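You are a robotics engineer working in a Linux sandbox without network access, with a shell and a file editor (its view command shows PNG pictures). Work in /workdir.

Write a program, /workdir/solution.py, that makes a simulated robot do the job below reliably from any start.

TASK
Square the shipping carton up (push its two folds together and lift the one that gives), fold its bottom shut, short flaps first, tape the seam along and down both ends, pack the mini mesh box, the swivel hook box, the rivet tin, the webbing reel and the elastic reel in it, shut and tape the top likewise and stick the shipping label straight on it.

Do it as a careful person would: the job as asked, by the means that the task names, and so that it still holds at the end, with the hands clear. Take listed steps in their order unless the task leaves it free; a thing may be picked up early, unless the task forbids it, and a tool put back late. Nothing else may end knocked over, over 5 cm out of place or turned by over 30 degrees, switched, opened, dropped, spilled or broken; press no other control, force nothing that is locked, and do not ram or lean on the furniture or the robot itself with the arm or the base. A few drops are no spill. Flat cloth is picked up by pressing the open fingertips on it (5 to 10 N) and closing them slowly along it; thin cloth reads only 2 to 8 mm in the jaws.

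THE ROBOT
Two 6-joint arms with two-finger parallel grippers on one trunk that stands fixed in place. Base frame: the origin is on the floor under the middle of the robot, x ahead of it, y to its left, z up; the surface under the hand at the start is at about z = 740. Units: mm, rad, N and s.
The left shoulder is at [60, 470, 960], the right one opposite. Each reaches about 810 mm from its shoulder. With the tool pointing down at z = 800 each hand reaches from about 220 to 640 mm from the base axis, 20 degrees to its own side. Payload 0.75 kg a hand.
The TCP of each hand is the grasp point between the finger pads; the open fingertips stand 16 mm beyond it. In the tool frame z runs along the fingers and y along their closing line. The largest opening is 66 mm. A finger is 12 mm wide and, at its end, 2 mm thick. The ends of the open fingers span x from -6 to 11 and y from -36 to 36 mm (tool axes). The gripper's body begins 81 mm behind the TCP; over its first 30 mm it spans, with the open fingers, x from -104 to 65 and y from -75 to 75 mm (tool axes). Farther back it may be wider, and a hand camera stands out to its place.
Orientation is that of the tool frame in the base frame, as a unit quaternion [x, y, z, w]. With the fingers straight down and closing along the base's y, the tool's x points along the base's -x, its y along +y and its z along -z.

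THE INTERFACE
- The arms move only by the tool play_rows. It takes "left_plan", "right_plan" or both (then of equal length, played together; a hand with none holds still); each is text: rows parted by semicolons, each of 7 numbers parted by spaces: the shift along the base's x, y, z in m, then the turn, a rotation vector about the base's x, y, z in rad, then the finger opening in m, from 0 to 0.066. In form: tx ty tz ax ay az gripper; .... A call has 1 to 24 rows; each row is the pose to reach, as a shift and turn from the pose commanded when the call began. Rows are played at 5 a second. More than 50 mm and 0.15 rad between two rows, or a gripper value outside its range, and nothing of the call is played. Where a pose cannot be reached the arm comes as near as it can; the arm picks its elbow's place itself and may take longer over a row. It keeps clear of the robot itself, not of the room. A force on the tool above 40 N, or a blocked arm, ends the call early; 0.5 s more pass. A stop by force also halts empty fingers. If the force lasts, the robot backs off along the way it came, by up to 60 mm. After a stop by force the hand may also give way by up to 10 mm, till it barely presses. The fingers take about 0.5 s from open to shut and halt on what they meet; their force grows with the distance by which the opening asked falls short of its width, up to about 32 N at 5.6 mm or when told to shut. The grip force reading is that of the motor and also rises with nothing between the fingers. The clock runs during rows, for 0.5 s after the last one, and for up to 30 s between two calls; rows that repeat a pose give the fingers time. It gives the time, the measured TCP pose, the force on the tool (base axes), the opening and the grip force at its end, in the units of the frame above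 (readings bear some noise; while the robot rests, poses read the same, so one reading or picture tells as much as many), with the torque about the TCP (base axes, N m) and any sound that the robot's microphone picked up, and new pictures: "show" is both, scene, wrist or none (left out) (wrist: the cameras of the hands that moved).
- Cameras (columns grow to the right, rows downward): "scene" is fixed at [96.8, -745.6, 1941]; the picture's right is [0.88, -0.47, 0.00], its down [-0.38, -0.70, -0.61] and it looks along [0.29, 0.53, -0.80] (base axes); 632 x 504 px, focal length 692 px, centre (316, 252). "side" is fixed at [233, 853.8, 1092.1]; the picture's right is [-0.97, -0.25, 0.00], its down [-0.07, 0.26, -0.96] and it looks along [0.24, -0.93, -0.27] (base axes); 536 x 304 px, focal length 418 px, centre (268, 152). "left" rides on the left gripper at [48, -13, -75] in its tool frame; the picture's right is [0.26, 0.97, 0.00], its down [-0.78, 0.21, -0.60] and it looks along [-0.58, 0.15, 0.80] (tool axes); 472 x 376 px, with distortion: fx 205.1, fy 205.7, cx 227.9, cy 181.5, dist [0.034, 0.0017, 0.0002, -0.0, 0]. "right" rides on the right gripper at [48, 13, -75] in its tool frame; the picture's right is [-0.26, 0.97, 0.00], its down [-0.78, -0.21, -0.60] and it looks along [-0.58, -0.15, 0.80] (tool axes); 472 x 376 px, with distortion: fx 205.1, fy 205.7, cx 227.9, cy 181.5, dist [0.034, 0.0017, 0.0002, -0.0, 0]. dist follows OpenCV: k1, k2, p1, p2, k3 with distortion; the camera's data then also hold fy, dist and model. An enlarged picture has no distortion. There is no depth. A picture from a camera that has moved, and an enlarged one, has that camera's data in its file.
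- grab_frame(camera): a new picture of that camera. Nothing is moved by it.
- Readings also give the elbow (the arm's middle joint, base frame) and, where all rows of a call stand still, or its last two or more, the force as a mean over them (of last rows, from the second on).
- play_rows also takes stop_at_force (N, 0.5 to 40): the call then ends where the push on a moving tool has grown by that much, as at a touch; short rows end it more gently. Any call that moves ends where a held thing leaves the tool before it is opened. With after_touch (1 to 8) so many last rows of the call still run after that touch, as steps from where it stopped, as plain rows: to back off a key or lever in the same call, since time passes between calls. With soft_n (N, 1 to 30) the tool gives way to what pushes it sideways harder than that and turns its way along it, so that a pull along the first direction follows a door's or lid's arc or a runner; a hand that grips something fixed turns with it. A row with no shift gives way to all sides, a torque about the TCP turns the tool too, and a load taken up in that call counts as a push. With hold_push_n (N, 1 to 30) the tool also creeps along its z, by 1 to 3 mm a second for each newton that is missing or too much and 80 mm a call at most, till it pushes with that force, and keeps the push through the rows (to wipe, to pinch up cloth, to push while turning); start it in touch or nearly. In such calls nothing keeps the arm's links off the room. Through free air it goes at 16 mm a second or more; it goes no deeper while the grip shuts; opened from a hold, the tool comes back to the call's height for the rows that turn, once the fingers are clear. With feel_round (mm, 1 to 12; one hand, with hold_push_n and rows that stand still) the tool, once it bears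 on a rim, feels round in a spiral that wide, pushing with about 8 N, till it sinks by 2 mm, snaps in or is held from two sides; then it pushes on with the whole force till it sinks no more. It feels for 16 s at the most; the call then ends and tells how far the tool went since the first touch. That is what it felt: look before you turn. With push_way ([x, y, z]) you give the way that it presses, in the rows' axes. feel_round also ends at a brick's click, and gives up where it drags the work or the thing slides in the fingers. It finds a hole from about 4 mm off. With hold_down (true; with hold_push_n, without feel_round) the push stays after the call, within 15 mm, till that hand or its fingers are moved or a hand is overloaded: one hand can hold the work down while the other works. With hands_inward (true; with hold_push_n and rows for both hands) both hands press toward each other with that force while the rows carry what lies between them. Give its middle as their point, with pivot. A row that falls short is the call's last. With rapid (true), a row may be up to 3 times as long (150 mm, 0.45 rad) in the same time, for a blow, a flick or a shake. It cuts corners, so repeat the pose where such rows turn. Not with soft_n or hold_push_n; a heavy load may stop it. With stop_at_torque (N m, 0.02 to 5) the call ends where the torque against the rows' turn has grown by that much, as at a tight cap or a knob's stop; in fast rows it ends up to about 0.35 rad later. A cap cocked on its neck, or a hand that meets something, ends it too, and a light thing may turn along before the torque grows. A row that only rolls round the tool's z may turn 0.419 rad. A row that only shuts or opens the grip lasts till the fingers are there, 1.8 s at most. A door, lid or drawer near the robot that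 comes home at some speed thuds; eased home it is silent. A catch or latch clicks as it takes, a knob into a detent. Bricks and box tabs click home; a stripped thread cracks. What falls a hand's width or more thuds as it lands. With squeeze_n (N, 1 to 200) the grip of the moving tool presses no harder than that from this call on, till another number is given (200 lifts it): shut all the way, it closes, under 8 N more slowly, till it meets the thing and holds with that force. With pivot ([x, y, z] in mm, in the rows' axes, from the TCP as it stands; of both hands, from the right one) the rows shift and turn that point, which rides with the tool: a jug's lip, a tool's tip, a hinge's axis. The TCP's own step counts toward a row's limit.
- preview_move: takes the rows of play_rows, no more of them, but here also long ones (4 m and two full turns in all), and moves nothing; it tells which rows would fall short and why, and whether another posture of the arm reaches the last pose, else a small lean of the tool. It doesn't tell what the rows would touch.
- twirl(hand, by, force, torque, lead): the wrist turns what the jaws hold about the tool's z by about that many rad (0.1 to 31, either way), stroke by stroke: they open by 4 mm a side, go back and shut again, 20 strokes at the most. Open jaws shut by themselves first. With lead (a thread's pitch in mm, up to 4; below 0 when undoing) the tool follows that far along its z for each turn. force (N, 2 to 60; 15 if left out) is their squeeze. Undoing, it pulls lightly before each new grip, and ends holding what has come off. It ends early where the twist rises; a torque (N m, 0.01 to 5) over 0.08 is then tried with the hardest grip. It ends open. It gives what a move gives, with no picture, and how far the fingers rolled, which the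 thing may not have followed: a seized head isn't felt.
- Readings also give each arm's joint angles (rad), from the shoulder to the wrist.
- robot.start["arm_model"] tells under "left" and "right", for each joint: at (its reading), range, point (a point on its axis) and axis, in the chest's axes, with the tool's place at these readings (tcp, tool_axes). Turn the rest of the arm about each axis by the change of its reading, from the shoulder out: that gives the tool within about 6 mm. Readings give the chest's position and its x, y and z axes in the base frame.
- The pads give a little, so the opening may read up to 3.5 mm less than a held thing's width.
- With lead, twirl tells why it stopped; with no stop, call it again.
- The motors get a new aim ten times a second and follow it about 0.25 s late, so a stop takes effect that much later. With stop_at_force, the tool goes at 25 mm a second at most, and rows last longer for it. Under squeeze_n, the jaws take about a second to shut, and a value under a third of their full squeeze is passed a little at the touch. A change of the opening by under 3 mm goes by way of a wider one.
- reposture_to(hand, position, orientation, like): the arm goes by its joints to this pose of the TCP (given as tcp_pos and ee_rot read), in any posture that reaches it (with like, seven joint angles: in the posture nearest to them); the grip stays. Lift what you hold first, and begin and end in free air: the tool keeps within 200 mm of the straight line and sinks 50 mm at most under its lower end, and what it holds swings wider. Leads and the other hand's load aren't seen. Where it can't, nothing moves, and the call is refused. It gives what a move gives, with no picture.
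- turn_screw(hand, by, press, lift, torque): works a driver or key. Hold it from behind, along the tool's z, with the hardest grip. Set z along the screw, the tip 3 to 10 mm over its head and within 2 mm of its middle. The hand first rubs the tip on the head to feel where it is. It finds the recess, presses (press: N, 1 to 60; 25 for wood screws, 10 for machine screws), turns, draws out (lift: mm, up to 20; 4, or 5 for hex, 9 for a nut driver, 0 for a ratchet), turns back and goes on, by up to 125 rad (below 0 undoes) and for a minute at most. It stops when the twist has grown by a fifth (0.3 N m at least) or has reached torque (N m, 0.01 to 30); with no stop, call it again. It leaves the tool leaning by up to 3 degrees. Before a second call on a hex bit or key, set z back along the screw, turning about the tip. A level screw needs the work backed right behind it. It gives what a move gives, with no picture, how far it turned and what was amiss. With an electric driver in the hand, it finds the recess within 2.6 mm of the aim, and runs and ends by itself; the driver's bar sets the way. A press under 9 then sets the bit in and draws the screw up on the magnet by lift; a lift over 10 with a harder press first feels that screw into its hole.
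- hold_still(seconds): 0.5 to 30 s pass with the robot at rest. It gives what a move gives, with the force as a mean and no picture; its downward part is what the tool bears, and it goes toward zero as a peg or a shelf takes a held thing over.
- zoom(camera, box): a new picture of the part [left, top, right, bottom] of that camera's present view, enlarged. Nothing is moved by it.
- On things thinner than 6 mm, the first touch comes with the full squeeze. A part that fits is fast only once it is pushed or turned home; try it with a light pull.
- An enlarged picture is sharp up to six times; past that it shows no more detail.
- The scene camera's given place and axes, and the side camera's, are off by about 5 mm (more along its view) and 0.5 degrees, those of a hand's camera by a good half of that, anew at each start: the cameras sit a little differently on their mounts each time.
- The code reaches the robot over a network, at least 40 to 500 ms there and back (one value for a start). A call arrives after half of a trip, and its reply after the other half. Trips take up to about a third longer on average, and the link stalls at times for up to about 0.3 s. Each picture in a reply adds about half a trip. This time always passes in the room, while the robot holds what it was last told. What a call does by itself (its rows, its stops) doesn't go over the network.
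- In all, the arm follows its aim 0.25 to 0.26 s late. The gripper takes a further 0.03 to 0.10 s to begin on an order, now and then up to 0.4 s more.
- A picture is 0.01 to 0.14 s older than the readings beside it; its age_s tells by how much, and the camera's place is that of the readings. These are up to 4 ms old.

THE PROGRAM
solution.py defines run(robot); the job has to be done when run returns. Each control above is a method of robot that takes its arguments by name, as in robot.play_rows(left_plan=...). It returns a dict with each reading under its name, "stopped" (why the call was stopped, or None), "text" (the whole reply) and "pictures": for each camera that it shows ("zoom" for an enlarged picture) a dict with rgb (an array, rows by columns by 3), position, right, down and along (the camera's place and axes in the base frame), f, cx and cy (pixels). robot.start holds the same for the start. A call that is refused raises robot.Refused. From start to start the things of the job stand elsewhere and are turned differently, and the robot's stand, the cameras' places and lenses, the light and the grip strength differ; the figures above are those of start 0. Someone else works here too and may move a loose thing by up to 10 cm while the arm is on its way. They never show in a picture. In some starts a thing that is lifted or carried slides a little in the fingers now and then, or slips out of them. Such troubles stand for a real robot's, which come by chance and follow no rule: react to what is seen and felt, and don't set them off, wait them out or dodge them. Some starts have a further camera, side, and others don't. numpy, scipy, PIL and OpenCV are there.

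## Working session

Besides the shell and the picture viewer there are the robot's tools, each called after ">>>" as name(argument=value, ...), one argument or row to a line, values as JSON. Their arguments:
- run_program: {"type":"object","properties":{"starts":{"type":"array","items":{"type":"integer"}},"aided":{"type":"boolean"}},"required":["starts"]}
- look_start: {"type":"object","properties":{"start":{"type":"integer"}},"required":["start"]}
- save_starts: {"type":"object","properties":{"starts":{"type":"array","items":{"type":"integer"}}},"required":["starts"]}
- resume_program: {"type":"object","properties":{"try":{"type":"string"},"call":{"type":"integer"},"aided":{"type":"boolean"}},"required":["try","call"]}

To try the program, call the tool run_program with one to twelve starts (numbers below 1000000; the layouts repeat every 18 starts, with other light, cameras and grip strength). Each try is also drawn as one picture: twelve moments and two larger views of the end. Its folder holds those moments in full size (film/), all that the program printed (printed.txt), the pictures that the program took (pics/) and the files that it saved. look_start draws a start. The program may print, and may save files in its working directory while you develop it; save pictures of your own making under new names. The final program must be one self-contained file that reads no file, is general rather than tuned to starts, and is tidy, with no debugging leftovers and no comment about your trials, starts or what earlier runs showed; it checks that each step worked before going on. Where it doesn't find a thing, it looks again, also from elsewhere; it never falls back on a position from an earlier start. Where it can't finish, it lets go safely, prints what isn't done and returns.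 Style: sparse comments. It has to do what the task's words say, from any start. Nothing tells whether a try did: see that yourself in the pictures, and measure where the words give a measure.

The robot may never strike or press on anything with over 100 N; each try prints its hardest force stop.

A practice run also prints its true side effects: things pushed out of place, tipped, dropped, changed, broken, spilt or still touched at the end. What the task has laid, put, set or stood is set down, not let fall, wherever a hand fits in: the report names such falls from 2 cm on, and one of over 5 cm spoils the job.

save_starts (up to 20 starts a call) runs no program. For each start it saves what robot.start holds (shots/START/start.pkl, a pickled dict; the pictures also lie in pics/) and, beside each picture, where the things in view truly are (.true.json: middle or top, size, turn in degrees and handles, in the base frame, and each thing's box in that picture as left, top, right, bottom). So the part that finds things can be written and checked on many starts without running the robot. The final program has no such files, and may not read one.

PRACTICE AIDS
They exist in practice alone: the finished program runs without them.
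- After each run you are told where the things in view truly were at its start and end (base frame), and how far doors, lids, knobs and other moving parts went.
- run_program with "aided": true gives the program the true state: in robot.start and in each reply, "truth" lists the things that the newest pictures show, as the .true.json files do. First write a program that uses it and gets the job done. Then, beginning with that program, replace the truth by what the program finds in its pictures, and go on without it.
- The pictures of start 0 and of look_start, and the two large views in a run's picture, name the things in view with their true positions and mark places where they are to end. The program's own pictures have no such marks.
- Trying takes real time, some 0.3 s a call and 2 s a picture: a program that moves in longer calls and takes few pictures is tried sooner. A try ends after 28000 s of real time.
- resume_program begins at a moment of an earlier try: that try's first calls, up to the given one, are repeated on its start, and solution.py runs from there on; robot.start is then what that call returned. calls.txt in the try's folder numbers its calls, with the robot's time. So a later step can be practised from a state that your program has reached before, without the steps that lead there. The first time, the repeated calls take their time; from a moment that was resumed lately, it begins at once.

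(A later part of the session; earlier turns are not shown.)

>>> run_program(
  starts=[171,177,178,180,181,182,183,184,185,186,187,188],
)

```text
start 171: the program ran to its end; ended at 1278 s after 702 calls; force stops 0; side effects: none; picture: runs/109_start171/film.png
truly, at the start (base frame, mm): shipping carton middle [473.0, 58.0, 742.0], turned -86.0 degrees; mini mesh box middle [523.0, 319.0, 762.0], turned -92.0 degrees; shipping carton inside top [428.0, 55.0, 828.0], turned -86.0 degrees; swivel hook box middle [440.0, 368.0, 757.0], turned -92.0 degrees; rivet tin middle [436.0, 266.0, 756.0], turned -92.0 degrees; webbing reel middle [353.0, 376.0, 759.0], turned -92.0 degrees; elastic reel middle [349.0, 276.0, 765.0], turned -92.0 degrees; shipping label middle [671.0, -376.0, 815.0], turned -62.0 degrees; shipping carton back bottom flap middle [391.0, -118.0, 752.0], turned to 0.0 degrees (shut 90.0, open 0.0); shipping carton front bottom flap middle [379.0, 52.0, 742.0], turned to 0.0 degrees (shut 90.0, open 0.0); shipping carton left bottom flap middle [380.0, 87.0, 749.0], turned to 0.0 degrees (shut 90.0, open 0.0); shipping carton back wall middle [484.0, -111.0, 752.0], turned to 178.0 degrees (shut 90.0, open 0.0); shipping carton left wall middle [470.0, 93.0, 749.0], turned to 2.0 degrees (shut 90.0, open 0.0); shipping carton back top flap middle [578.0, -105.0, 752.0], turned to 0.0 degrees (shut 90.0, open 0.0); shipping carton front top flap middle [566.0, 65.0, 742.0], turned to 0.0 degrees (shut 90.0, open 0.0); shipping carton left top flap middle [560.0, 100.0, 749.0], turned to 0.0 degrees (shut 90.0, open 0.0)
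truly, at the end (base frame, mm): shipping carton middle [303.0, -79.0, 792.0], turned 146.0 degrees; mini mesh box middle [350.0, -5.0, 761.0], turned -125.0 degrees; shipping carton inside top [351.0, -7.0, 748.0], turned 146.0 degrees; swivel hook box middle [276.0, 28.0, 760.0], turned 59.0 degrees; rivet tin middle [413.0, -62.0, 759.0], turned 167.0 degrees; webbing reel middle [332.0, -29.0, 794.0], turned 145.0 degrees; elastic reel middle [368.0, 18.0, 800.0], turned 168.0 degrees; shipping label middle [325.0, -40.0, 845.0], turned 56.0 degrees; blue tape gun middle [437.0, -320.0, 769.0], turned 7.0 degrees; picking tray middle [438.0, 324.0, 746.0], turned -92.0 degrees; shipping carton front top flap middle [327.0, -43.0, 843.0], turned to 90.2 degrees (shut 90.0, open 0.0); shipping carton left top flap middle [415.0, -50.0, 839.0], turned to 89.9 degrees (shut 90.0, open 0.0); shipping carton back top flap middle [374.0, 31.0, 843.0], turned to 90.1 degrees (shut 90.0, open 0.0); shipping carton right top flap middle [285.0, 38.0, 839.0], turned to 89.9 degrees (shut 90.0, open 0.0); shipping carton back wall middle [398.0, 67.0, 792.0], turned to 90.7 degrees (shut 90.0, open 0.0); shipping carton right wall middle [249.0, 62.0, 792.0], turned to 89.3 degrees (shut 90.0, open 0.0)
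truly, parts that move: shipping carton back bottom flap turns from 90 (shut) to 0 (open) degrees: 0 at the start, -1.4 to 90.3 on the way, 90 at the end; shipping carton front bottom flap turns from 90 (shut) to 0 (open) degrees: 0 at the start, -1.3 to 90.3 on the way, 90 at the end; shipping carton left bottom flap turns from 90 (shut) to 0 (open) degrees: 0 at the start, 0 to 146.9 on the way, 89.7 at the end; shipping carton back wall turns from 90 (shut) to 0 (open) degrees: 178 at the start, 45 to 178 on the way, 90.7 at the end; shipping carton left wall turns from 90 (shut) to 0 (open) degrees: 2 at the start, 2 to 135 on the way, 89.3 at the end; shipping carton back top flap turns from 90 (shut) to 0 (open) degrees: 0 at the start, -74.8 to 90.3 on the way, 90.1 at the end; shipping carton front top flap turns from 90 (shut) to 0 (open) degrees: 0 at the start, -75.8 to 90.3 on the way, 90.2 at the end; shipping carton left top flap turns from 90 (shut) to 0 (open) degrees: 0 at the start, 0 to 141.3 on the way, 89.9 at the end
The carton is packed and labelled.

start 177: the program ran to its end; ended at 1714 s after 877 calls; force stops 0; side effects: none; picture: runs/109_start177/film.png
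truly, at the start (base frame, mm): shipping carton middle [453.0, 130.0, 742.0], turned -98.0 degrees; mini mesh box middle [563.0, 517.0, 762.0], turned 0.0 degrees; shipping carton inside top [409.0, 136.0, 828.0], turned -98.0 degrees; swivel hook box middle [518.0, 432.0, 757.0], turned 0.0 degrees; rivet tin middle [620.0, 432.0, 756.0], turned 0.0 degrees; webbing reel middle [513.0, 345.0, 759.0], turned 0.0 degrees; elastic reel middle [613.0, 345.0, 765.0], turned 0.0 degrees; shipping label middle [696.0, -312.0, 815.0], turned -97.0 degrees; shipping carton back bottom flap middle [338.0, -26.0, 752.0], turned to 0.0 degrees (shut 90.0, open 0.0); navy mesh sample middle [359.0, 755.0, 757.0]; shipping carton right bottom flap middle [337.0, -61.0, 745.0], turned to -0.0 degrees (shut 90.0, open 0.0); shipping carton back wall middle [431.0, -38.0, 752.0], turned to 178.0 degrees (shut 90.0, open 0.0); shipping carton right wall middle [426.0, -73.0, 745.0], turned to 2.0 degrees (shut 90.0, open 0.0); shipping carton front bottom flap middle [360.0, 143.0, 742.0], turned to 0.0 degrees (shut 90.0, open 0.0); shipping carton left bottom flap middle [369.0, 177.0, 749.0], turned to 0.0 degrees (shut 90.0, open 0.0); shipping carton back top flap middle [524.0, -51.0, 752.0], turned to 0.0 degrees (shut 90.0, open 0.0)
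truly, at the end (base frame, mm): shipping carton middle [299.0, -70.0, 792.0], turned 144.0 degrees; mini mesh box middle [348.0, 3.0, 761.0], turned -126.0 degrees; shipping carton inside top [349.0, 0.0, 748.0], turned 144.0 degrees; swivel hook box middle [272.0, 38.0, 760.0], turned -122.0 degrees; rivet tin middle [417.0, -59.0, 759.0], turned -127.0 degrees; webbing reel middle [328.0, -26.0, 794.0], turned -129.0 degrees; elastic reel middle [366.0, 24.0, 800.0], turned -130.0 degrees; shipping label middle [325.0, -32.0, 845.0], turned 54.0 degrees; blue tape gun middle [401.0, -279.0, 769.0], turned -1.0 degrees; shipping carton left top flap middle [412.0, -46.0, 839.0], turned to 90.0 degrees (shut 90.0, open 0.0); shipping carton right top flap middle [285.0, 47.0, 839.0], turned to 90.0 degrees (shut 90.0, open 0.0); shipping carton back top flap middle [373.0, 37.0, 843.0], turned to 90.1 degrees (shut 90.0, open 0.0); shipping carton back wall middle [399.0, 72.0, 792.0], turned to 90.8 degrees (shut 90.0, open 0.0); shipping carton front top flap middle [324.0, -35.0, 843.0], turned to 90.2 degrees (shut 90.0, open 0.0); picking tray middle [565.0, 429.0, 746.0], turned 1.0 degrees; shipping carton left wall middle [448.0, -70.0, 792.0], turned to 89.2 degrees (shut 90.0, open 0.0)
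truly, parts that move: shipping carton back bottom flap turns from 90 (shut) to 0 (open) degrees: 0 at the start, -1.5 to 90.3 on the way, 90 at the end; shipping carton right bottom flap turns from 90 (shut) to 0 (open) degrees: -0 at the start, -0 to 143.8 on the way, 89.7 at the end; shipping carton back wall turns from 90 (shut) to 0 (open) degrees: 178 at the start, 45 to 178 on the way, 90.8 at the end; shipping carton right wall turns from 90 (shut) to 0 (open) degrees: 2 at the start, 2 to 135.1 on the way, 89.2 at the end; shipping carton front bottom flap turns from 90 (shut) to 0 (open) degrees: 0 at the start, -1.4 to 90.3 on the way, 90 at the end; shipping carton left bottom flap turns from 90 (shut) to 0 (open) degrees: 0 at the start, 0 to 145.8 on the way, 89.7 at the end; shipping carton back top flap turns from 90 (shut) to 0 (open) degrees: 0 at the start, -76.2 to 90.3 on the way, 90.1 at the end; shipping carton left wall turns from 90 (shut) to 0 (open) degrees: 2 at the start, 2 to 135.1 on the way, 89.2 at the end
The carton is packed and labelled.

start 178: the program ran to its end; ended at 1313 s after 702 calls; force stops 0; side effects: none; picture: runs/109_start178/film.png
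truly, at the start (base frame, mm): shipping carton middle [477.0, -42.0, 742.0], turned -83.0 degrees; mini mesh box middle [524.0, 330.0, 762.0], turned -2.0 degrees; shipping carton inside top [433.0, -47.0, 828.0], turned -83.0 degrees; swivel hook box middle [476.0, 246.0, 757.0], turned -2.0 degrees; rivet tin middle [578.0, 243.0, 756.0], turned -2.0 degrees; webbing reel middle [468.0, 160.0, 759.0], turned -2.0 degrees; elastic reel middle [568.0, 156.0, 765.0], turned -2.0 degrees; shipping label middle [709.0, -440.0, 815.0], turned -115.0 degrees; shipping carton front bottom flap middle [384.0, -53.0, 742.0], turned to 0.0 degrees (shut 90.0, open 0.0); shipping carton left bottom flap middle [384.0, -18.0, 749.0], turned to 0.0 degrees (shut 90.0, open 0.0); shipping carton back bottom flap middle [405.0, -222.0, 752.0], turned to 0.0 degrees (shut 90.0, open 0.0); shipping carton right bottom flap middle [413.0, -256.0, 745.0], turned to -0.0 degrees (shut 90.0, open 0.0); shipping carton left wall middle [473.0, -7.0, 749.0], turned to 2.0 degrees (shut 90.0, open 0.0); shipping carton back wall middle [498.0, -211.0, 752.0], turned to 178.0 degrees (shut 90.0, open 0.0); picking tray middle [521.0, 240.0, 746.0], turned -2.0 degrees; shipping carton right wall middle [502.0, -246.0, 745.0], turned to 2.0 degrees (shut 90.0, open 0.0)
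truly, at the end (base frame, mm): shipping carton middle [292.0, -68.0, 792.0], turned 144.0 degrees; mini mesh box middle [339.0, 1.0, 761.0], turned -127.0 degrees; shipping carton inside top [343.0, 3.0, 748.0], turned 144.0 degrees; swivel hook box middle [269.0, 41.0, 760.0], turned -122.0 degrees; rivet tin middle [407.0, -55.0, 759.0], turned -124.0 degrees; webbing reel middle [322.0, -21.0, 794.0], turned -105.0 degrees; elastic reel middle [360.0, 25.0, 800.0], turned -105.0 degrees; shipping label middle [316.0, -28.0, 845.0], turned 54.0 degrees; blue tape gun middle [457.0, -471.0, 769.0], turned 18.0 degrees; picking tray middle [524.0, 244.0, 746.0], turned -2.0 degrees; shipping carton right top flap middle [279.0, 50.0, 839.0], turned to 89.9 degrees (shut 90.0, open 0.0); shipping carton back top flap middle [367.0, 39.0, 843.0], turned to 90.1 degrees (shut 90.0, open 0.0); shipping carton left top flap middle [406.0, -43.0, 839.0], turned to 89.9 degrees (shut 90.0, open 0.0); shipping carton back wall middle [392.0, 74.0, 792.0], turned to 90.8 degrees (shut 90.0, open 0.0); shipping carton front top flap middle [317.0, -33.0, 843.0], turned to 90.2 degrees (shut 90.0, open 0.0); shipping carton left wall middle [441.0, -68.0, 792.0], turned to 89.2 degrees (shut 90.0, open 0.0)
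truly, parts that move: shipping carton front bottom flap turns from 90 (shut) to 0 (open) degrees: 0 at the start, -1.5 to 90.3 on the way, 90 at the end; shipping carton left bottom flap turns from 90 (shut) to 0 (open) degrees: 0 at the start, 0 to 146.7 on the way, 89.7 at the end; shipping carton back bottom flap turns from 90 (shut) to 0 (open) degrees: 0 at the start, -1.4 to 90.3 on the way, 90 at the end; shipping carton right bottom flap turns from 90 (shut) to 0 (open) degrees: -0 at the start, -0 to 143 on the way, 89.7 at the end; shipping carton left wall turns from 90 (shut) to 0 (open) degrees: 2 at the start, 2 to 135.1 on the way, 89.2 at the end; shipping carton back wall turns from 90 (shut) to 0 (open) degrees: 178 at the start, 45 to 178 on the way, 90.8 at the end; shipping carton right wall turns from 90 (shut) to 0 (open) degrees: 2 at the start, 2 to 135.1 on the way, 89.2 at the end; shipping carton left top flap turns from 90 (shut) to 0 (open) degrees: 0 at the start, 0 to 141.3 on the way, 89.9 at the end
The carton is packed and labelled.

start 180: the program ran to its end; ended at 1347 s after 680 calls; force stops 0; side effects: none; picture: runs/109_start180/film.png
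truly, at the start (base frame, mm): shipping carton middle [445.0, -60.0, 742.0], turned -84.0 degrees; mini mesh box middle [599.0, 241.0, 762.0], turned -106.0 degrees; shipping carton inside top [400.0, -65.0, 828.0], turned -84.0 degrees; swivel hook box middle [529.0, 308.0, 757.0], turned -106.0 degrees; rivet tin middle [502.0, 210.0, 756.0], turned -106.0 degrees; webbing reel middle [447.0, 336.0, 759.0], turned -106.0 degrees; elastic reel middle [420.0, 240.0, 765.0], turned -106.0 degrees; shipping label middle [636.0, -415.0, 815.0], turned -95.0 degrees; shipping carton back bottom flap middle [370.0, -239.0, 752.0], turned to 0.0 degrees (shut 90.0, open 0.0); shipping carton front bottom flap middle [351.0, -70.0, 742.0], turned to 0.0 degrees (shut 90.0, open 0.0); shipping carton left bottom flap middle [351.0, -35.0, 749.0], turned to 0.0 degrees (shut 90.0, open 0.0); shipping carton right bottom flap middle [378.0, -274.0, 745.0], turned to -0.0 degrees (shut 90.0, open 0.0); shipping carton back wall middle [463.0, -229.0, 752.0], turned to 178.0 degrees (shut 90.0, open 0.0); shipping carton left wall middle [441.0, -25.0, 749.0], turned to 2.0 degrees (shut 90.0, open 0.0); shipping carton back top flap middle [556.0, -219.0, 752.0], turned to 0.0 degrees (shut 90.0, open 0.0); shipping carton front top flap middle [538.0, -50.0, 742.0], turned to 0.0 degrees (shut 90.0, open 0.0)
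truly, at the end (base frame, mm): shipping carton middle [309.0, -68.0, 792.0], turned 144.0 degrees; mini mesh box middle [358.0, 4.0, 761.0], turned 53.0 degrees; shipping carton inside top [360.0, 3.0, 748.0], turned 144.0 degrees; swivel hook box middle [285.0, 42.0, 760.0], turned 58.0 degrees; rivet tin middle [422.0, -54.0, 759.0], turned 147.0 degrees; webbing reel middle [341.0, -19.0, 794.0], turned 119.0 degrees; elastic reel middle [378.0, 30.0, 800.0], turned 143.0 degrees; shipping label middle [332.0, -28.0, 845.0], turned 54.0 degrees; blue tape gun middle [418.0, -454.0, 769.0], turned -12.0 degrees; picking tray middle [520.0, 270.0, 746.0], turned -105.0 degrees; shipping carton right top flap middle [295.0, 49.0, 839.0], turned to 89.9 degrees (shut 90.0, open 0.0); shipping carton back top flap middle [383.0, 39.0, 843.0], turned to 90.1 degrees (shut 90.0, open 0.0); shipping carton front top flap middle [334.0, -33.0, 843.0], turned to 90.2 degrees (shut 90.0, open 0.0); shipping carton left top flap middle [422.0, -43.0, 839.0], turned to 89.9 degrees (shut 90.0, open 0.0); shipping carton back wall middle [409.0, 75.0, 792.0], turned to 90.8 degrees (shut 90.0, open 0.0); shipping carton right wall middle [260.0, 74.0, 792.0], turned to 89.2 degrees (shut 90.0, open 0.0)
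truly, parts that move: shipping carton back bottom flap turns from 90 (shut) to 0 (open) degrees: 0 at the start, -1.4 to 90.3 on the way, 90 at the end; shipping carton front bottom flap turns from 90 (shut) to 0 (open) degrees: 0 at the start, -1.4 to 90.3 on the way, 90 at the end; shipping carton left bottom flap turns from 90 (shut) to 0 (open) degrees: 0 at the start, 0 to 146.4 on the way, 89.7 at the end; shipping carton right bottom flap turns from 90 (shut) to 0 (open) degrees: -0 at the start, -0 to 142.1 on the way, 89.7 at the end; shipping carton back wall turns from 90 (shut) to 0 (open) degrees: 178 at the start, 45 to 178 on the way, 90.8 at the end; shipping carton left wall turns from 90 (shut) to 0 (open) degrees: 2 at the start, 2 to 135.1 on the way, 89.2 at the end; shipping carton back top flap turns from 90 (shut) to 0 (open) degrees: 0 at the start, -76.3 to 90.3 on the way, 90.1 at the end; shipping carton front top flap turns from 90 (shut) to 0 (open) degrees: 0 at the start, -76.4 to 90.3 on the way, 90.2 at the end
The carton is packed and labelled.

start 181: the program ran to its end; ended at 1415 s after 790 calls; force stops 0; side effects: none; picture: runs/109_start181/film.png
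truly, at the start (base frame, mm): shipping carton middle [426.0, 79.0, 742.0], turned -89.0 degrees; mini mesh box middle [742.0, 366.0, 762.0], turned -78.0 degrees; shipping carton inside top [382.0, 78.0, 828.0], turned -89.0 degrees; swivel hook box middle [650.0, 392.0, 757.0], turned -78.0 degrees; rivet tin middle [671.0, 292.0, 756.0], turned -78.0 degrees; webbing reel middle [564.0, 378.0, 759.0], turned -78.0 degrees; elastic reel middle [585.0, 281.0, 765.0], turned -78.0 degrees; shipping label middle [690.0, -325.0, 815.0], turned -92.0 degrees; shipping carton back bottom flap middle [336.0, -93.0, 752.0], turned to 0.0 degrees (shut 90.0, open 0.0); shipping carton back wall middle [430.0, -91.0, 752.0], turned to 178.0 degrees (shut 90.0, open 0.0); shipping carton right bottom flap middle [341.0, -128.0, 745.0], turned to -0.0 degrees (shut 90.0, open 0.0); shipping carton right wall middle [431.0, -126.0, 745.0], turned to 2.0 degrees (shut 90.0, open 0.0); shipping carton front bottom flap middle [333.0, 77.0, 742.0], turned to 0.0 degrees (shut 90.0, open 0.0); shipping carton left bottom flap middle [336.0, 112.0, 749.0], turned to 0.0 degrees (shut 90.0, open 0.0); shipping carton back top flap middle [524.0, -89.0, 752.0], turned to 0.0 degrees (shut 90.0, open 0.0); shipping carton left wall middle [426.0, 114.0, 749.0], turned to 2.0 degrees (shut 90.0, open 0.0)
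truly, at the end (base frame, mm): shipping carton middle [308.0, -73.0, 792.0], turned 146.0 degrees; mini mesh box middle [353.0, 5.0, 761.0], turned -125.0 degrees; shipping carton inside top [356.0, -1.0, 748.0], turned 146.0 degrees; swivel hook box middle [277.0, 33.0, 760.0], turned -120.0 degrees; rivet tin middle [412.0, -50.0, 759.0], turned 168.0 degrees; webbing reel middle [336.0, -23.0, 794.0], turned 169.0 degrees; elastic reel middle [369.0, 27.0, 800.0], turned 168.0 degrees; shipping label middle [331.0, -35.0, 845.0], turned 57.0 degrees; blue tape gun middle [443.0, -308.0, 769.0], turned 9.0 degrees; shipping carton front top flap middle [332.0, -37.0, 843.0], turned to 90.2 degrees (shut 90.0, open 0.0); shipping carton left top flap middle [420.0, -44.0, 839.0], turned to 89.9 degrees (shut 90.0, open 0.0); shipping carton right top flap middle [290.0, 44.0, 839.0], turned to 89.9 degrees (shut 90.0, open 0.0); shipping carton back top flap middle [379.0, 37.0, 843.0], turned to 90.1 degrees (shut 90.0, open 0.0); shipping carton back wall middle [403.0, 73.0, 792.0], turned to 90.7 degrees (shut 90.0, open 0.0); shipping carton right wall middle [254.0, 68.0, 792.0], turned to 89.3 degrees (shut 90.0, open 0.0); shipping carton left wall middle [457.0, -68.0, 792.0], turned to 89.3 degrees (shut 90.0, open 0.0)
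truly, parts that move: shipping carton back bottom flap turns from 90 (shut) to 0 (open) degrees: 0 at the start, -1.5 to 90.3 on the way, 90 at the end; shipping carton back wall turns from 90 (shut) to 0 (open) degrees: 178 at the start, 45 to 178 on the way, 90.7 at the end; shipping carton right bottom flap turns from 90 (shut) to 0 (open) degrees: -0 at the start, -0 to 141.6 on the way, 89.7 at the end; shipping carton right wall turns from 90 (shut) to 0 (open) degrees: 2 at the start, 2 to 135 on the way, 89.3 at the end; shipping carton front bottom flap turns from 90 (shut) to 0 (open) degrees: 0 at the start, -1.4 to 90.3 on the way, 90 at the end; shipping carton left bottom flap turns from 90 (shut) to 0 (open) degrees: 0 at the start, 0 to 145.1 on the way, 89.7 at the end; shipping carton back top flap turns from 90 (shut) to 0 (open) degrees: 0 at the start, -75.4 to 90.3 on the way, 90.1 at the end; shipping carton left wall turns from 90 (shut) to 0 (open) degrees: 2 at the start, 2 to 135 on the way, 89.3 at the end
The carton is packed and labelled.

start 182: the program ran to its end; ended at 1362 s after 718 calls; force stops 0; side effects: none; picture: runs/109_start182/film.png
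truly, at the start (base frame, mm): shipping carton middle [436.0, 31.0, 742.0], turned -89.0 degrees; mini mesh box middle [652.0, 328.0, 762.0], turned -90.0 degrees; shipping carton inside top [392.0, 30.0, 828.0], turned -89.0 degrees; swivel hook box middle [567.0, 372.0, 757.0], turned -90.0 degrees; rivet tin middle [567.0, 270.0, 756.0], turned -90.0 degrees; webbing reel middle [480.0, 377.0, 759.0], turned -90.0 degrees; elastic reel middle [480.0, 277.0, 765.0], turned -90.0 degrees; shipping label middle [646.0, -401.0, 815.0], turned -83.0 degrees; shipping carton back bottom flap middle [345.0, -141.0, 752.0], turned to 0.0 degrees (shut 90.0, open 0.0); shipping carton back wall middle [439.0, -139.0, 752.0], turned to 178.0 degrees (shut 90.0, open 0.0); shipping carton right bottom flap middle [350.0, -176.0, 745.0], turned to -0.0 degrees (shut 90.0, open 0.0); shipping carton front bottom flap middle [342.0, 29.0, 742.0], turned to 0.0 degrees (shut 90.0, open 0.0); shipping carton left bottom flap middle [346.0, 65.0, 749.0], turned to 0.0 degrees (shut 90.0, open 0.0); shipping carton right wall middle [440.0, -174.0, 745.0], turned to 2.0 degrees (shut 90.0, open 0.0); shipping carton left wall middle [436.0, 66.0, 749.0], turned to 2.0 degrees (shut 90.0, open 0.0); shipping carton back top flap middle [533.0, -137.0, 752.0], turned to 0.0 degrees (shut 90.0, open 0.0)
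truly, at the end (base frame, mm): shipping carton middle [322.0, -79.0, 792.0], turned 150.0 degrees; mini mesh box middle [365.0, -4.0, 761.0], turned -121.0 degrees; shipping carton inside top [365.0, -4.0, 748.0], turned 150.0 degrees; swivel hook box middle [285.0, 26.0, 760.0], turned -117.0 degrees; rivet tin middle [435.0, -55.0, 759.0], turned 173.0 degrees; webbing reel middle [347.0, -32.0, 794.0], turned 173.0 degrees; elastic reel middle [379.0, 22.0, 800.0], turned 171.0 degrees; shipping label middle [340.0, -38.0, 845.0], turned 60.0 degrees; blue tape gun middle [411.0, -401.0, 769.0], turned 18.0 degrees; shipping carton front top flap middle [344.0, -42.0, 843.0], turned to 90.2 degrees (shut 90.0, open 0.0); picking tray middle [561.0, 334.0, 746.0], turned -90.0 degrees; shipping carton back top flap middle [386.0, 35.0, 843.0], turned to 90.1 degrees (shut 90.0, open 0.0); shipping carton left top flap middle [433.0, -43.0, 839.0], turned to 89.9 degrees (shut 90.0, open 0.0); shipping carton back wall middle [407.0, 72.0, 792.0], turned to 90.7 degrees (shut 90.0, open 0.0); shipping carton right top flap middle [297.0, 36.0, 839.0], turned to 89.9 degrees (shut 90.0, open 0.0); shipping carton right wall middle [259.0, 57.0, 792.0], turned to 89.3 degrees (shut 90.0, open 0.0)
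truly, parts that move: shipping carton back bottom flap turns from 90 (shut) to 0 (open) degrees: 0 at the start, -1.4 to 90.3 on the way, 90 at the end; shipping carton back wall turns from 90 (shut) to 0 (open) degrees: 178 at the start, 45 to 178 on the way, 90.7 at the end; shipping carton right bottom flap turns from 90 (shut) to 0 (open) degrees: -0 at the start, -0 to 142.6 on the way, 89.7 at the end; shipping carton front bottom flap turns from 90 (shut) to 0 (open) degrees: 0 at the start, -0.4 to 90.3 on the way, 90 at the end; shipping carton left bottom flap turns from 90 (shut) to 0 (open) degrees: 0 at the start, 0 to 146.6 on the way, 89.7 at the end; shipping carton right wall turns from 90 (shut) to 0 (open) degrees: 2 at the start, 2 to 135.1 on the way, 89.3 at the end; shipping carton left wall turns from 90 (shut) to 0 (open) degrees: 2 at the start, 2 to 135.1 on the way, 89.3 at the end; shipping carton back top flap turns from 90 (shut) to 0 (open) degrees: 0 at the start, -74.4 to 90.3 on the way, 90.1 at the end
The carton is packed and labelled.

start 183: the program ran to its end; ended at 1411 s after 702 calls; force stops 0; side effects: none; picture: runs/109_start183/film.png
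truly, at the start (base frame, mm): mini mesh box middle [550.0, 313.0, 762.0], turned 96.0 degrees; shipping carton inside top [445.0, 18.0, 828.0], turned -120.0 degrees; swivel hook box middle [639.0, 277.0, 757.0], turned 96.0 degrees; rivet tin middle [629.0, 379.0, 756.0], turned 96.0 degrees; webbing reel middle [726.0, 281.0, 759.0], turned 96.0 degrees; elastic reel middle [716.0, 381.0, 765.0], turned 96.0 degrees; shipping label middle [697.0, -387.0, 815.0], turned -78.0 degrees; navy mesh sample middle [359.0, 655.0, 757.0]; shipping carton back bottom flap middle [319.0, -106.0, 752.0], turned to 0.0 degrees (shut 90.0, open 0.0); shipping carton right bottom flap middle [305.0, -138.0, 745.0], turned to -0.0 degrees (shut 90.0, open 0.0); shipping carton back wall middle [400.0, -152.0, 752.0], turned to 178.0 degrees (shut 90.0, open 0.0); shipping carton front bottom flap middle [402.0, 42.0, 742.0], turned to 0.0 degrees (shut 90.0, open 0.0); shipping carton right wall middle [383.0, -183.0, 745.0], turned to 2.0 degrees (shut 90.0, open 0.0); shipping carton left bottom flap middle [423.0, 71.0, 749.0], turned to 0.0 degrees (shut 90.0, open 0.0); shipping carton left wall middle [501.0, 26.0, 749.0], turned to 2.0 degrees (shut 90.0, open 0.0); shipping carton back top flap middle [482.0, -198.0, 752.0], turned to 0.0 degrees (shut 90.0, open 0.0)
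truly, at the end (base frame, mm): shipping carton middle [305.0, -72.0, 792.0], turned 146.0 degrees; mini mesh box middle [353.0, 0.0, 761.0], turned 54.0 degrees; shipping carton inside top [354.0, 0.0, 748.0], turned 146.0 degrees; swivel hook box middle [275.0, 35.0, 760.0], turned 60.0 degrees; rivet tin middle [419.0, -54.0, 759.0], turned -32.0 degrees; webbing reel middle [336.0, -27.0, 794.0], turned -11.0 degrees; elastic reel middle [368.0, 25.0, 800.0], turned -35.0 degrees; shipping label middle [327.0, -32.0, 845.0], turned 56.0 degrees; blue tape gun middle [438.0, -408.0, 769.0], turned -3.0 degrees; shipping carton right top flap middle [288.0, 44.0, 839.0], turned to 89.9 degrees (shut 90.0, open 0.0); shipping carton back top flap middle [377.0, 37.0, 843.0], turned to 90.1 degrees (shut 90.0, open 0.0); shipping carton back wall middle [401.0, 73.0, 792.0], turned to 90.6 degrees (shut 90.0, open 0.0); shipping carton front top flap middle [330.0, -36.0, 843.0], turned to 90.2 degrees (shut 90.0, open 0.0); shipping carton left top flap middle [418.0, -44.0, 839.0], turned to 89.9 degrees (shut 90.0, open 0.0); shipping carton right wall middle [252.0, 68.0, 792.0], turned to 89.4 degrees (shut 90.0, open 0.0); shipping carton left wall middle [454.0, -68.0, 792.0], turned to 89.4 degrees (shut 90.0, open 0.0)
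truly, parts that move: shipping carton back bottom flap turns from 90 (shut) to 0 (open) degrees: 0 at the start, -1.4 to 90.3 on the way, 90 at the end; shipping carton right bottom flap turns from 90 (shut) to 0 (open) degrees: -0 at the start, -0 to 143.1 on the way, 89.7 at the end; shipping carton back wall turns from 90 (shut) to 0 (open) degrees: 178 at the start, 45 to 178 on the way, 90.6 at the end; shipping carton front bottom flap turns from 90 (shut) to 0 (open) degrees: 0 at the start, -1.2 to 90.3 on the way, 90 at the end; shipping carton right wall turns from 90 (shut) to 0 (open) degrees: 2 at the start, 2 to 135 on the way, 89.4 at the end; shipping carton left bottom flap turns from 90 (shut) to 0 (open) degrees: 0 at the start, 0 to 146.3 on the way, 89.7 at the end; shipping carton left wall turns from 90 (shut) to 0 (open) degrees: 2 at the start, 2 to 135 on the way, 89.4 at the end; shipping carton back top flap turns from 90 (shut) to 0 (open) degrees: 0 at the start, -76.5 to 90.3 on the way, 90.1 at the end
The carton is packed and labelled.

start 184: the program ran to its end; ended at 1278 s after 703 calls; force stops 0; side effects: none; picture: runs/109_start184/film.png
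truly, at the start (base frame, mm): shipping carton middle [401.0, -1.0, 742.0], turned -95.0 degrees; mini mesh box middle [512.0, 333.0, 762.0], turned 74.0 degrees; shipping carton inside top [356.0, 3.0, 828.0], turned -95.0 degrees; swivel hook box middle [582.0, 267.0, 757.0], turned 74.0 degrees; rivet tin middle [610.0, 365.0, 756.0], turned 74.0 degrees; webbing reel middle [664.0, 239.0, 759.0], turned 74.0 degrees; elastic reel middle [691.0, 335.0, 765.0], turned 74.0 degrees; shipping label middle [657.0, -380.0, 815.0], turned -90.0 degrees; picking tray middle [599.0, 309.0, 746.0], turned 74.0 degrees; shipping carton front bottom flap middle [307.0, 8.0, 742.0], turned to 0.0 degrees (shut 90.0, open 0.0); shipping carton back bottom flap middle [291.0, -161.0, 752.0], turned to 0.0 degrees (shut 90.0, open 0.0); shipping carton left wall middle [404.0, 34.0, 749.0], turned to 2.0 degrees (shut 90.0, open 0.0); shipping carton left bottom flap middle [314.0, 43.0, 749.0], turned to 0.0 degrees (shut 90.0, open 0.0); shipping carton left top flap middle [493.0, 26.0, 749.0], turned to 0.0 degrees (shut 90.0, open 0.0); shipping carton back wall middle [385.0, -170.0, 752.0], turned to 178.0 degrees (shut 90.0, open 0.0); shipping carton right bottom flap middle [292.0, -196.0, 745.0], turned to -0.0 degrees (shut 90.0, open 0.0)
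truly, at the end (base frame, mm): shipping carton middle [310.0, -73.0, 792.0], turned 146.0 degrees; mini mesh box middle [357.0, 1.0, 761.0], turned -125.0 degrees; shipping carton inside top [358.0, -1.0, 748.0], turned 146.0 degrees; swivel hook box middle [280.0, 32.0, 760.0], turned 60.0 degrees; rivet tin middle [421.0, -58.0, 759.0], turned -58.0 degrees; webbing reel middle [339.0, -25.0, 794.0], turned -35.0 degrees; elastic reel middle [373.0, 23.0, 800.0], turned -35.0 degrees; shipping label middle [332.0, -35.0, 845.0], turned 56.0 degrees; blue tape gun middle [421.0, -384.0, 769.0], turned -1.0 degrees; shipping carton right top flap middle [292.0, 44.0, 839.0], turned to 89.9 degrees (shut 90.0, open 0.0); shipping carton front top flap middle [334.0, -37.0, 843.0], turned to 90.2 degrees (shut 90.0, open 0.0); shipping carton back top flap middle [381.0, 37.0, 843.0], turned to 90.1 degrees (shut 90.0, open 0.0); shipping carton left top flap middle [422.0, -44.0, 839.0], turned to 89.9 degrees (shut 90.0, open 0.0); shipping carton back wall middle [405.0, 72.0, 792.0], turned to 90.6 degrees (shut 90.0, open 0.0); shipping carton right wall middle [256.0, 68.0, 792.0], turned to 89.4 degrees (shut 90.0, open 0.0); shipping carton left wall middle [458.0, -68.0, 792.0], turned to 89.4 degrees (shut 90.0, open 0.0)
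truly, parts that move: shipping carton front bottom flap turns from 90 (shut) to 0 (open) degrees: 0 at the start, 0 to 90.3 on the way, 90 at the end; shipping carton back bottom flap turns from 90 (shut) to 0 (open) degrees: 0 at the start, 0 to 90.3 on the way, 90 at the end; shipping carton left wall turns from 90 (shut) to 0 (open) degrees: 2 at the start, 2 to 135 on the way, 89.4 at the end; shipping carton left bottom flap turns from 90 (shut) to 0 (open) degrees: 0 at the start, 0 to 145.6 on the way, 89.7 at the end; shipping carton left top flap turns from 90 (shut) to 0 (open) degrees: 0 at the start, 0 to 140.9 on the way, 89.9 at the end; shipping carton back wall turns from 90 (shut) to 0 (open) degrees: 178 at the start, 45 to 178 on the way, 90.6 at the end; shipping carton right bottom flap turns from 90 (shut) to 0 (open) degrees: -0 at the start, -0 to 142.5 on the way, 89.7 at the end; shipping carton front top flap turns from 90 (shut) to 0 (open) degrees: 0 at the start, -75.4 to 90.3 on the way, 90.2 at the end
The carton is packed and labelled.

start 185: the program ran to its end; ended at 1529 s after 810 calls; force stops 0; side effects: none; picture: runs/109_start185/film.png
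truly, at the start (base frame, mm): shipping carton middle [315.0, -4.0, 742.0], turned -85.0 degrees; mini mesh box middle [648.0, 251.0, 762.0], turned -86.0 degrees; shipping carton inside top [270.0, -8.0, 828.0], turned -85.0 degrees; swivel hook box middle [560.0, 290.0, 757.0], turned -86.0 degrees; rivet tin middle [567.0, 188.0, 756.0], turned -86.0 degrees; webbing reel middle [473.0, 289.0, 759.0], turned -86.0 degrees; elastic reel middle [479.0, 189.0, 765.0], turned -86.0 degrees; shipping label middle [706.0, -410.0, 815.0], turned -89.0 degrees; shipping carton back top flap middle [423.0, -166.0, 752.0], turned to 0.0 degrees (shut 90.0, open 0.0); shipping carton back wall middle [329.0, -174.0, 752.0], turned to 178.0 degrees (shut 90.0, open 0.0); shipping carton right top flap middle [422.0, -201.0, 745.0], turned to -0.0 degrees (shut 90.0, open 0.0); shipping carton right wall middle [332.0, -209.0, 745.0], turned to 2.0 degrees (shut 90.0, open 0.0); shipping carton front top flap middle [408.0, 4.0, 742.0], turned to 0.0 degrees (shut 90.0, open 0.0); shipping carton back bottom flap middle [236.0, -182.0, 752.0], turned to 0.0 degrees (shut 90.0, open 0.0); shipping carton right bottom flap middle [243.0, -216.0, 745.0], turned to -0.0 degrees (shut 90.0, open 0.0); shipping carton left top flap middle [402.0, 38.0, 749.0], turned to 0.0 degrees (shut 90.0, open 0.0)
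truly, at the end (base frame, mm): shipping carton middle [292.0, -72.0, 792.0], turned 143.0 degrees; mini mesh box middle [342.0, -1.0, 761.0], turned -127.0 degrees; shipping carton inside top [344.0, -3.0, 748.0], turned 143.0 degrees; swivel hook box middle [268.0, 40.0, 760.0], turned -124.0 degrees; rivet tin middle [409.0, -60.0, 759.0], turned 164.0 degrees; webbing reel middle [325.0, -28.0, 794.0], turned 165.0 degrees; elastic reel middle [361.0, 22.0, 800.0], turned 167.0 degrees; shipping label middle [320.0, -34.0, 845.0], turned 53.0 degrees; blue tape gun middle [489.0, -382.0, 769.0], turned -20.0 degrees; shipping carton left top flap middle [406.0, -50.0, 839.0], turned to 89.9 degrees (shut 90.0, open 0.0); shipping carton right top flap middle [281.0, 46.0, 839.0], turned to 89.9 degrees (shut 90.0, open 0.0); shipping carton back top flap middle [369.0, 33.0, 843.0], turned to 90.1 degrees (shut 90.0, open 0.0); shipping carton front top flap middle [318.0, -37.0, 843.0], turned to 90.2 degrees (shut 90.0, open 0.0); shipping carton back wall middle [395.0, 68.0, 792.0], turned to 90.7 degrees (shut 90.0, open 0.0); picking tray middle [564.0, 249.0, 746.0], turned -86.0 degrees; shipping carton left wall middle [441.0, -75.0, 792.0], turned to 89.3 degrees (shut 90.0, open 0.0)
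truly, parts that move: shipping carton back top flap turns from 90 (shut) to 0 (open) degrees: 0 at the start, -75.3 to 90.3 on the way, 90.1 at the end; shipping carton back wall turns from 90 (shut) to 0 (open) degrees: 178 at the start, 45 to 178 on the way, 90.7 at the end; shipping carton right top flap turns from 90 (shut) to 0 (open) degrees: -0 at the start, -0 to 139.3 on the way, 89.9 at the end; shipping carton right wall turns from 90 (shut) to 0 (open) degrees: 2 at the start, 2 to 135 on the way, 89.3 at the end; shipping carton front top flap turns from 90 (shut) to 0 (open) degrees: 0 at the start, -74.9 to 90.3 on the way, 90.2 at the end; shipping carton back bottom flap turns from 90 (shut) to 0 (open) degrees: 0 at the start, -1.5 to 90.3 on the way, 90 at the end; shipping carton right bottom flap turns from 90 (shut) to 0 (open) degrees: -0 at the start, -0 to 140.8 on the way, 89.7 at the end; shipping carton left top flap turns from 90 (shut) to 0 (open) degrees: 0 at the start, 0 to 141.2 on the way, 89.9 at the end
The carton is packed and labelled.

start 186: the program ran to its end; ended at 1609 s after 799 calls; force stops 0; side effects: none; picture: runs/109_start186/film.png
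truly, at the start (base frame, mm): shipping carton middle [405.0, 79.0, 742.0], turned -94.0 degrees; mini mesh box middle [650.0, 349.0, 762.0], turned -87.0 degrees; shipping carton inside top [360.0, 82.0, 828.0], turned -94.0 degrees; swivel hook box middle [563.0, 389.0, 757.0], turned -87.0 degrees; rivet tin middle [569.0, 288.0, 756.0], turned -87.0 degrees; webbing reel middle [476.0, 389.0, 759.0], turned -87.0 degrees; elastic reel middle [482.0, 290.0, 765.0], turned -87.0 degrees; shipping label middle [689.0, -343.0, 815.0], turned -91.0 degrees; shipping carton back wall middle [393.0, -90.0, 752.0], turned to 178.0 degrees (shut 90.0, open 0.0); shipping carton back bottom flap middle [299.0, -84.0, 752.0], turned to 0.0 degrees (shut 90.0, open 0.0); shipping carton back top flap middle [487.0, -97.0, 752.0], turned to 0.0 degrees (shut 90.0, open 0.0); shipping carton front bottom flap middle [311.0, 86.0, 742.0], turned to 0.0 degrees (shut 90.0, open 0.0); shipping carton left bottom flap middle [317.0, 120.0, 749.0], turned to 0.0 degrees (shut 90.0, open 0.0); shipping carton left wall middle [407.0, 114.0, 749.0], turned to 2.0 degrees (shut 90.0, open 0.0); shipping carton front top flap middle [498.0, 73.0, 742.0], turned to 0.0 degrees (shut 90.0, open 0.0); shipping carton left top flap middle [497.0, 108.0, 749.0], turned to 0.0 degrees (shut 90.0, open 0.0)
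truly, at the end (base frame, mm): shipping carton middle [305.0, -72.0, 792.0], turned 146.0 degrees; mini mesh box middle [354.0, 0.0, 761.0], turned -125.0 degrees; shipping carton inside top [354.0, -1.0, 748.0], turned 146.0 degrees; swivel hook box middle [282.0, 33.0, 760.0], turned -120.0 degrees; rivet tin middle [418.0, -56.0, 759.0], turned 166.0 degrees; webbing reel middle [333.0, -24.0, 794.0], turned 147.0 degrees; elastic reel middle [371.0, 27.0, 800.0], turned 167.0 degrees; shipping label middle [328.0, -36.0, 845.0], turned 55.0 degrees; blue tape gun middle [424.0, -310.0, 769.0], turned -7.0 degrees; picking tray middle [564.0, 351.0, 746.0], turned -86.0 degrees; shipping carton right top flap middle [288.0, 45.0, 839.0], turned to 89.9 degrees (shut 90.0, open 0.0); shipping carton back top flap middle [377.0, 37.0, 843.0], turned to 90.1 degrees (shut 90.0, open 0.0); shipping carton front top flap middle [329.0, -37.0, 843.0], turned to 90.2 degrees (shut 90.0, open 0.0); shipping carton left top flap middle [418.0, -45.0, 839.0], turned to 89.9 degrees (shut 90.0, open 0.0); shipping carton back wall middle [401.0, 72.0, 792.0], turned to 90.8 degrees (shut 90.0, open 0.0); shipping carton right wall middle [252.0, 68.0, 792.0], turned to 89.2 degrees (shut 90.0, open 0.0)
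truly, parts that move: shipping carton back wall turns from 90 (shut) to 0 (open) degrees: 178 at the start, 45 to 178 on the way, 90.8 at the end; shipping carton back bottom flap turns from 90 (shut) to 0 (open) degrees: 0 at the start, -1.5 to 90.3 on the way, 90 at the end; shipping carton back top flap turns from 90 (shut) to 0 (open) degrees: 0 at the start, -76.7 to 90.3 on the way, 90.1 at the end; shipping carton front bottom flap turns from 90 (shut) to 0 (open) degrees: 0 at the start, -1.3 to 90.3 on the way, 90 at the end; shipping carton left bottom flap turns from 90 (shut) to 0 (open) degrees: 0 at the start, 0 to 146.9 on the way, 89.7 at the end; shipping carton left wall turns from 90 (shut) to 0 (open) degrees: 2 at the start, 2 to 135 on the way, 89.2 at the end; shipping carton front top flap turns from 90 (shut) to 0 (open) degrees: 0 at the start, -75.9 to 90.3 on the way, 90.2 at the end; shipping carton left top flap turns from 90 (shut) to 0 (open) degrees: 0 at the start, 0 to 141.3 on the way, 89.9 at the end
The carton is packed and labelled.

start 187: the program ran to its end; ended at 1226 s after 683 calls; force stops 0; side effects: none; picture: runs/109_start187/film.png
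truly, at the start (base frame, mm): shipping carton middle [479.0, 42.0, 742.0], turned -102.0 degrees; mini mesh box middle [376.0, 383.0, 762.0], turned 80.0 degrees; shipping carton inside top [435.0, 52.0, 828.0], turned -102.0 degrees; swivel hook box middle [451.0, 324.0, 757.0], turned 80.0 degrees; rivet tin middle [469.0, 424.0, 756.0], turned 80.0 degrees; webbing reel middle [536.0, 304.0, 759.0], turned 80.0 degrees; elastic reel middle [554.0, 402.0, 765.0], turned 80.0 degrees; shipping label middle [716.0, -348.0, 815.0], turned -89.0 degrees; shipping carton back bottom flap middle [351.0, -104.0, 752.0], turned to 0.0 degrees (shut 90.0, open 0.0); shipping carton front bottom flap middle [387.0, 62.0, 742.0], turned to 0.0 degrees (shut 90.0, open 0.0); shipping carton left bottom flap middle [398.0, 96.0, 749.0], turned to 0.0 degrees (shut 90.0, open 0.0); shipping carton right bottom flap middle [347.0, -139.0, 745.0], turned to -0.0 degrees (shut 90.0, open 0.0); shipping carton back wall middle [443.0, -124.0, 752.0], turned to 178.0 degrees (shut 90.0, open 0.0); shipping carton left wall middle [486.0, 77.0, 749.0], turned to 2.0 degrees (shut 90.0, open 0.0); picking tray middle [464.0, 367.0, 746.0], turned 80.0 degrees; shipping carton right wall middle [435.0, -158.0, 745.0], turned to 2.0 degrees (shut 90.0, open 0.0)
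truly, at the end (base frame, mm): shipping carton middle [308.0, -77.0, 792.0], turned 145.0 degrees; mini mesh box middle [355.0, -2.0, 761.0], turned 54.0 degrees; shipping carton inside top [357.0, -6.0, 748.0], turned 145.0 degrees; swivel hook box middle [280.0, 29.0, 760.0], turned 59.0 degrees; rivet tin middle [420.0, -62.0, 759.0], turned -31.0 degrees; webbing reel middle [338.0, -27.0, 794.0], turned -36.0 degrees; elastic reel middle [376.0, 21.0, 800.0], turned -37.0 degrees; shipping label middle [329.0, -39.0, 845.0], turned 55.0 degrees; blue tape gun middle [468.0, -354.0, 769.0], turned -5.0 degrees; picking tray middle [464.0, 367.0, 746.0], turned 80.0 degrees; shipping carton front top flap middle [332.0, -42.0, 843.0], turned to 90.2 degrees (shut 90.0, open 0.0); shipping carton left top flap middle [421.0, -51.0, 839.0], turned to 89.9 degrees (shut 90.0, open 0.0); shipping carton right top flap middle [292.0, 40.0, 839.0], turned to 89.9 degrees (shut 90.0, open 0.0); shipping carton back top flap middle [381.0, 31.0, 843.0], turned to 90.1 degrees (shut 90.0, open 0.0); shipping carton back wall middle [405.0, 66.0, 792.0], turned to 90.7 degrees (shut 90.0, open 0.0); shipping carton right wall middle [257.0, 64.0, 792.0], turned to 89.3 degrees (shut 90.0, open 0.0)
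truly, parts that move: shipping carton back bottom flap turns from 90 (shut) to 0 (open) degrees: 0 at the start, -1.5 to 90.3 on the way, 90 at the end; shipping carton front bottom flap turns from 90 (shut) to 0 (open) degrees: 0 at the start, -0.9 to 90.3 on the way, 90 at the end; shipping carton left bottom flap turns from 90 (shut) to 0 (open) degrees: 0 at the start, 0 to 146.1 on the way, 89.7 at the end; shipping carton right bottom flap turns from 90 (shut) to 0 (open) degrees: -0 at the start, -0 to 143.8 on the way, 89.7 at the end; shipping carton back wall turns from 90 (shut) to 0 (open) degrees: 178 at the start, 45 to 178 on the way, 90.7 at the end; shipping carton left wall turns from 90 (shut) to 0 (open) degrees: 2 at the start, 2 to 135 on the way, 89.3 at the end; shipping carton right wall turns from 90 (shut) to 0 (open) degrees: 2 at the start, 2 to 135 on the way, 89.3 at the end; shipping carton left top flap turns from 90 (shut) to 0 (open) degrees: 0 at the start, 0 to 141.3 on the way, 89.9 at the end
The carton is packed and labelled.

start 188: the program ran to its end; ended at 1285 s after 687 calls; force stops 0; side effects: none; picture: runs/109_start188/film.png
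truly, at the start (base frame, mm): shipping carton middle [452.0, 128.0, 742.0], turned -118.0 degrees; mini mesh box middle [483.0, 398.0, 762.0], turned 93.0 degrees; shipping carton inside top [413.0, 149.0, 828.0], turned -118.0 degrees; swivel hook box middle [570.0, 358.0, 757.0], turned 93.0 degrees; rivet tin middle [565.0, 460.0, 756.0], turned 93.0 degrees; webbing reel middle [657.0, 357.0, 759.0], turned 93.0 degrees; elastic reel middle [652.0, 457.0, 765.0], turned 93.0 degrees; shipping label middle [644.0, -299.0, 815.0], turned -93.0 degrees; shipping carton back wall middle [371.0, -21.0, 752.0], turned to 178.0 degrees (shut 90.0, open 0.0); shipping carton right wall middle [354.0, -52.0, 745.0], turned to 2.0 degrees (shut 90.0, open 0.0); shipping carton back bottom flap middle [288.0, 23.0, 752.0], turned to 0.0 degrees (shut 90.0, open 0.0); shipping carton right bottom flap middle [275.0, -9.0, 745.0], turned to -0.0 degrees (shut 90.0, open 0.0); shipping carton back top flap middle [454.0, -66.0, 752.0], turned to 0.0 degrees (shut 90.0, open 0.0); shipping carton right top flap middle [433.0, -95.0, 745.0], turned to -0.0 degrees (shut 90.0, open 0.0); shipping carton front bottom flap middle [369.0, 173.0, 742.0], turned to 0.0 degrees (shut 90.0, open 0.0); navy mesh sample middle [359.0, 755.0, 757.0]
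truly, at the end (base frame, mm): shipping carton middle [304.0, -77.0, 792.0], turned 146.0 degrees; mini mesh box middle [353.0, -3.0, 761.0], turned 55.0 degrees; shipping carton inside top [353.0, -5.0, 748.0], turned 146.0 degrees; swivel hook box middle [276.0, 30.0, 760.0], turned 62.0 degrees; rivet tin middle [419.0, -62.0, 759.0], turned -35.0 degrees; webbing reel middle [334.0, -30.0, 794.0], turned -35.0 degrees; elastic reel middle [371.0, 23.0, 800.0], turned -36.0 degrees; shipping label middle [327.0, -38.0, 845.0], turned 56.0 degrees; blue tape gun middle [391.0, -278.0, 769.0], turned 40.0 degrees; shipping carton right top flap middle [288.0, 40.0, 839.0], turned to 90.0 degrees (shut 90.0, open 0.0); shipping carton back top flap middle [376.0, 32.0, 843.0], turned to 90.1 degrees (shut 90.0, open 0.0); shipping carton front top flap middle [329.0, -41.0, 843.0], turned to 90.2 degrees (shut 90.0, open 0.0); shipping carton left top flap middle [417.0, -49.0, 839.0], turned to 90.0 degrees (shut 90.0, open 0.0); shipping carton back wall middle [401.0, 68.0, 792.0], turned to 90.7 degrees (shut 90.0, open 0.0); picking tray middle [575.0, 405.0, 746.0], turned 94.0 degrees; shipping carton right wall middle [252.0, 64.0, 792.0], turned to 89.3 degrees (shut 90.0, open 0.0)
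truly, parts that move: shipping carton back wall turns from 90 (shut) to 0 (open) degrees: 178 at the start, 45 to 178 on the way, 90.7 at the end; shipping carton right wall turns from 90 (shut) to 0 (open) degrees: 2 at the start, 2 to 135 on the way, 89.3 at the end; shipping carton back bottom flap turns from 90 (shut) to 0 (open) degrees: 0 at the start, -1.5 to 90.3 on the way, 90 at the end; shipping carton right bottom flap turns from 90 (shut) to 0 (open) degrees: -0 at the start, -0 to 142.6 on the way, 89.7 at the end; shipping carton back top flap turns from 90 (shut) to 0 (open) degrees: 0 at the start, -77.2 to 90.3 on the way, 90.1 at the end; shipping carton right top flap turns from 90 (shut) to 0 (open) degrees: -0 at the start, -0 to 139.3 on the way, 90 at the end; shipping carton front bottom flap turns from 90 (shut) to 0 (open) degrees: 0 at the start, -1.2 to 90.3 on the way, 90 at the end; shipping carton left bottom flap turns from 90 (shut) to 0 (open) degrees: 0 at the start, 0 to 146 on the way, 89.7 at the end
The carton is packed and labelled.
```

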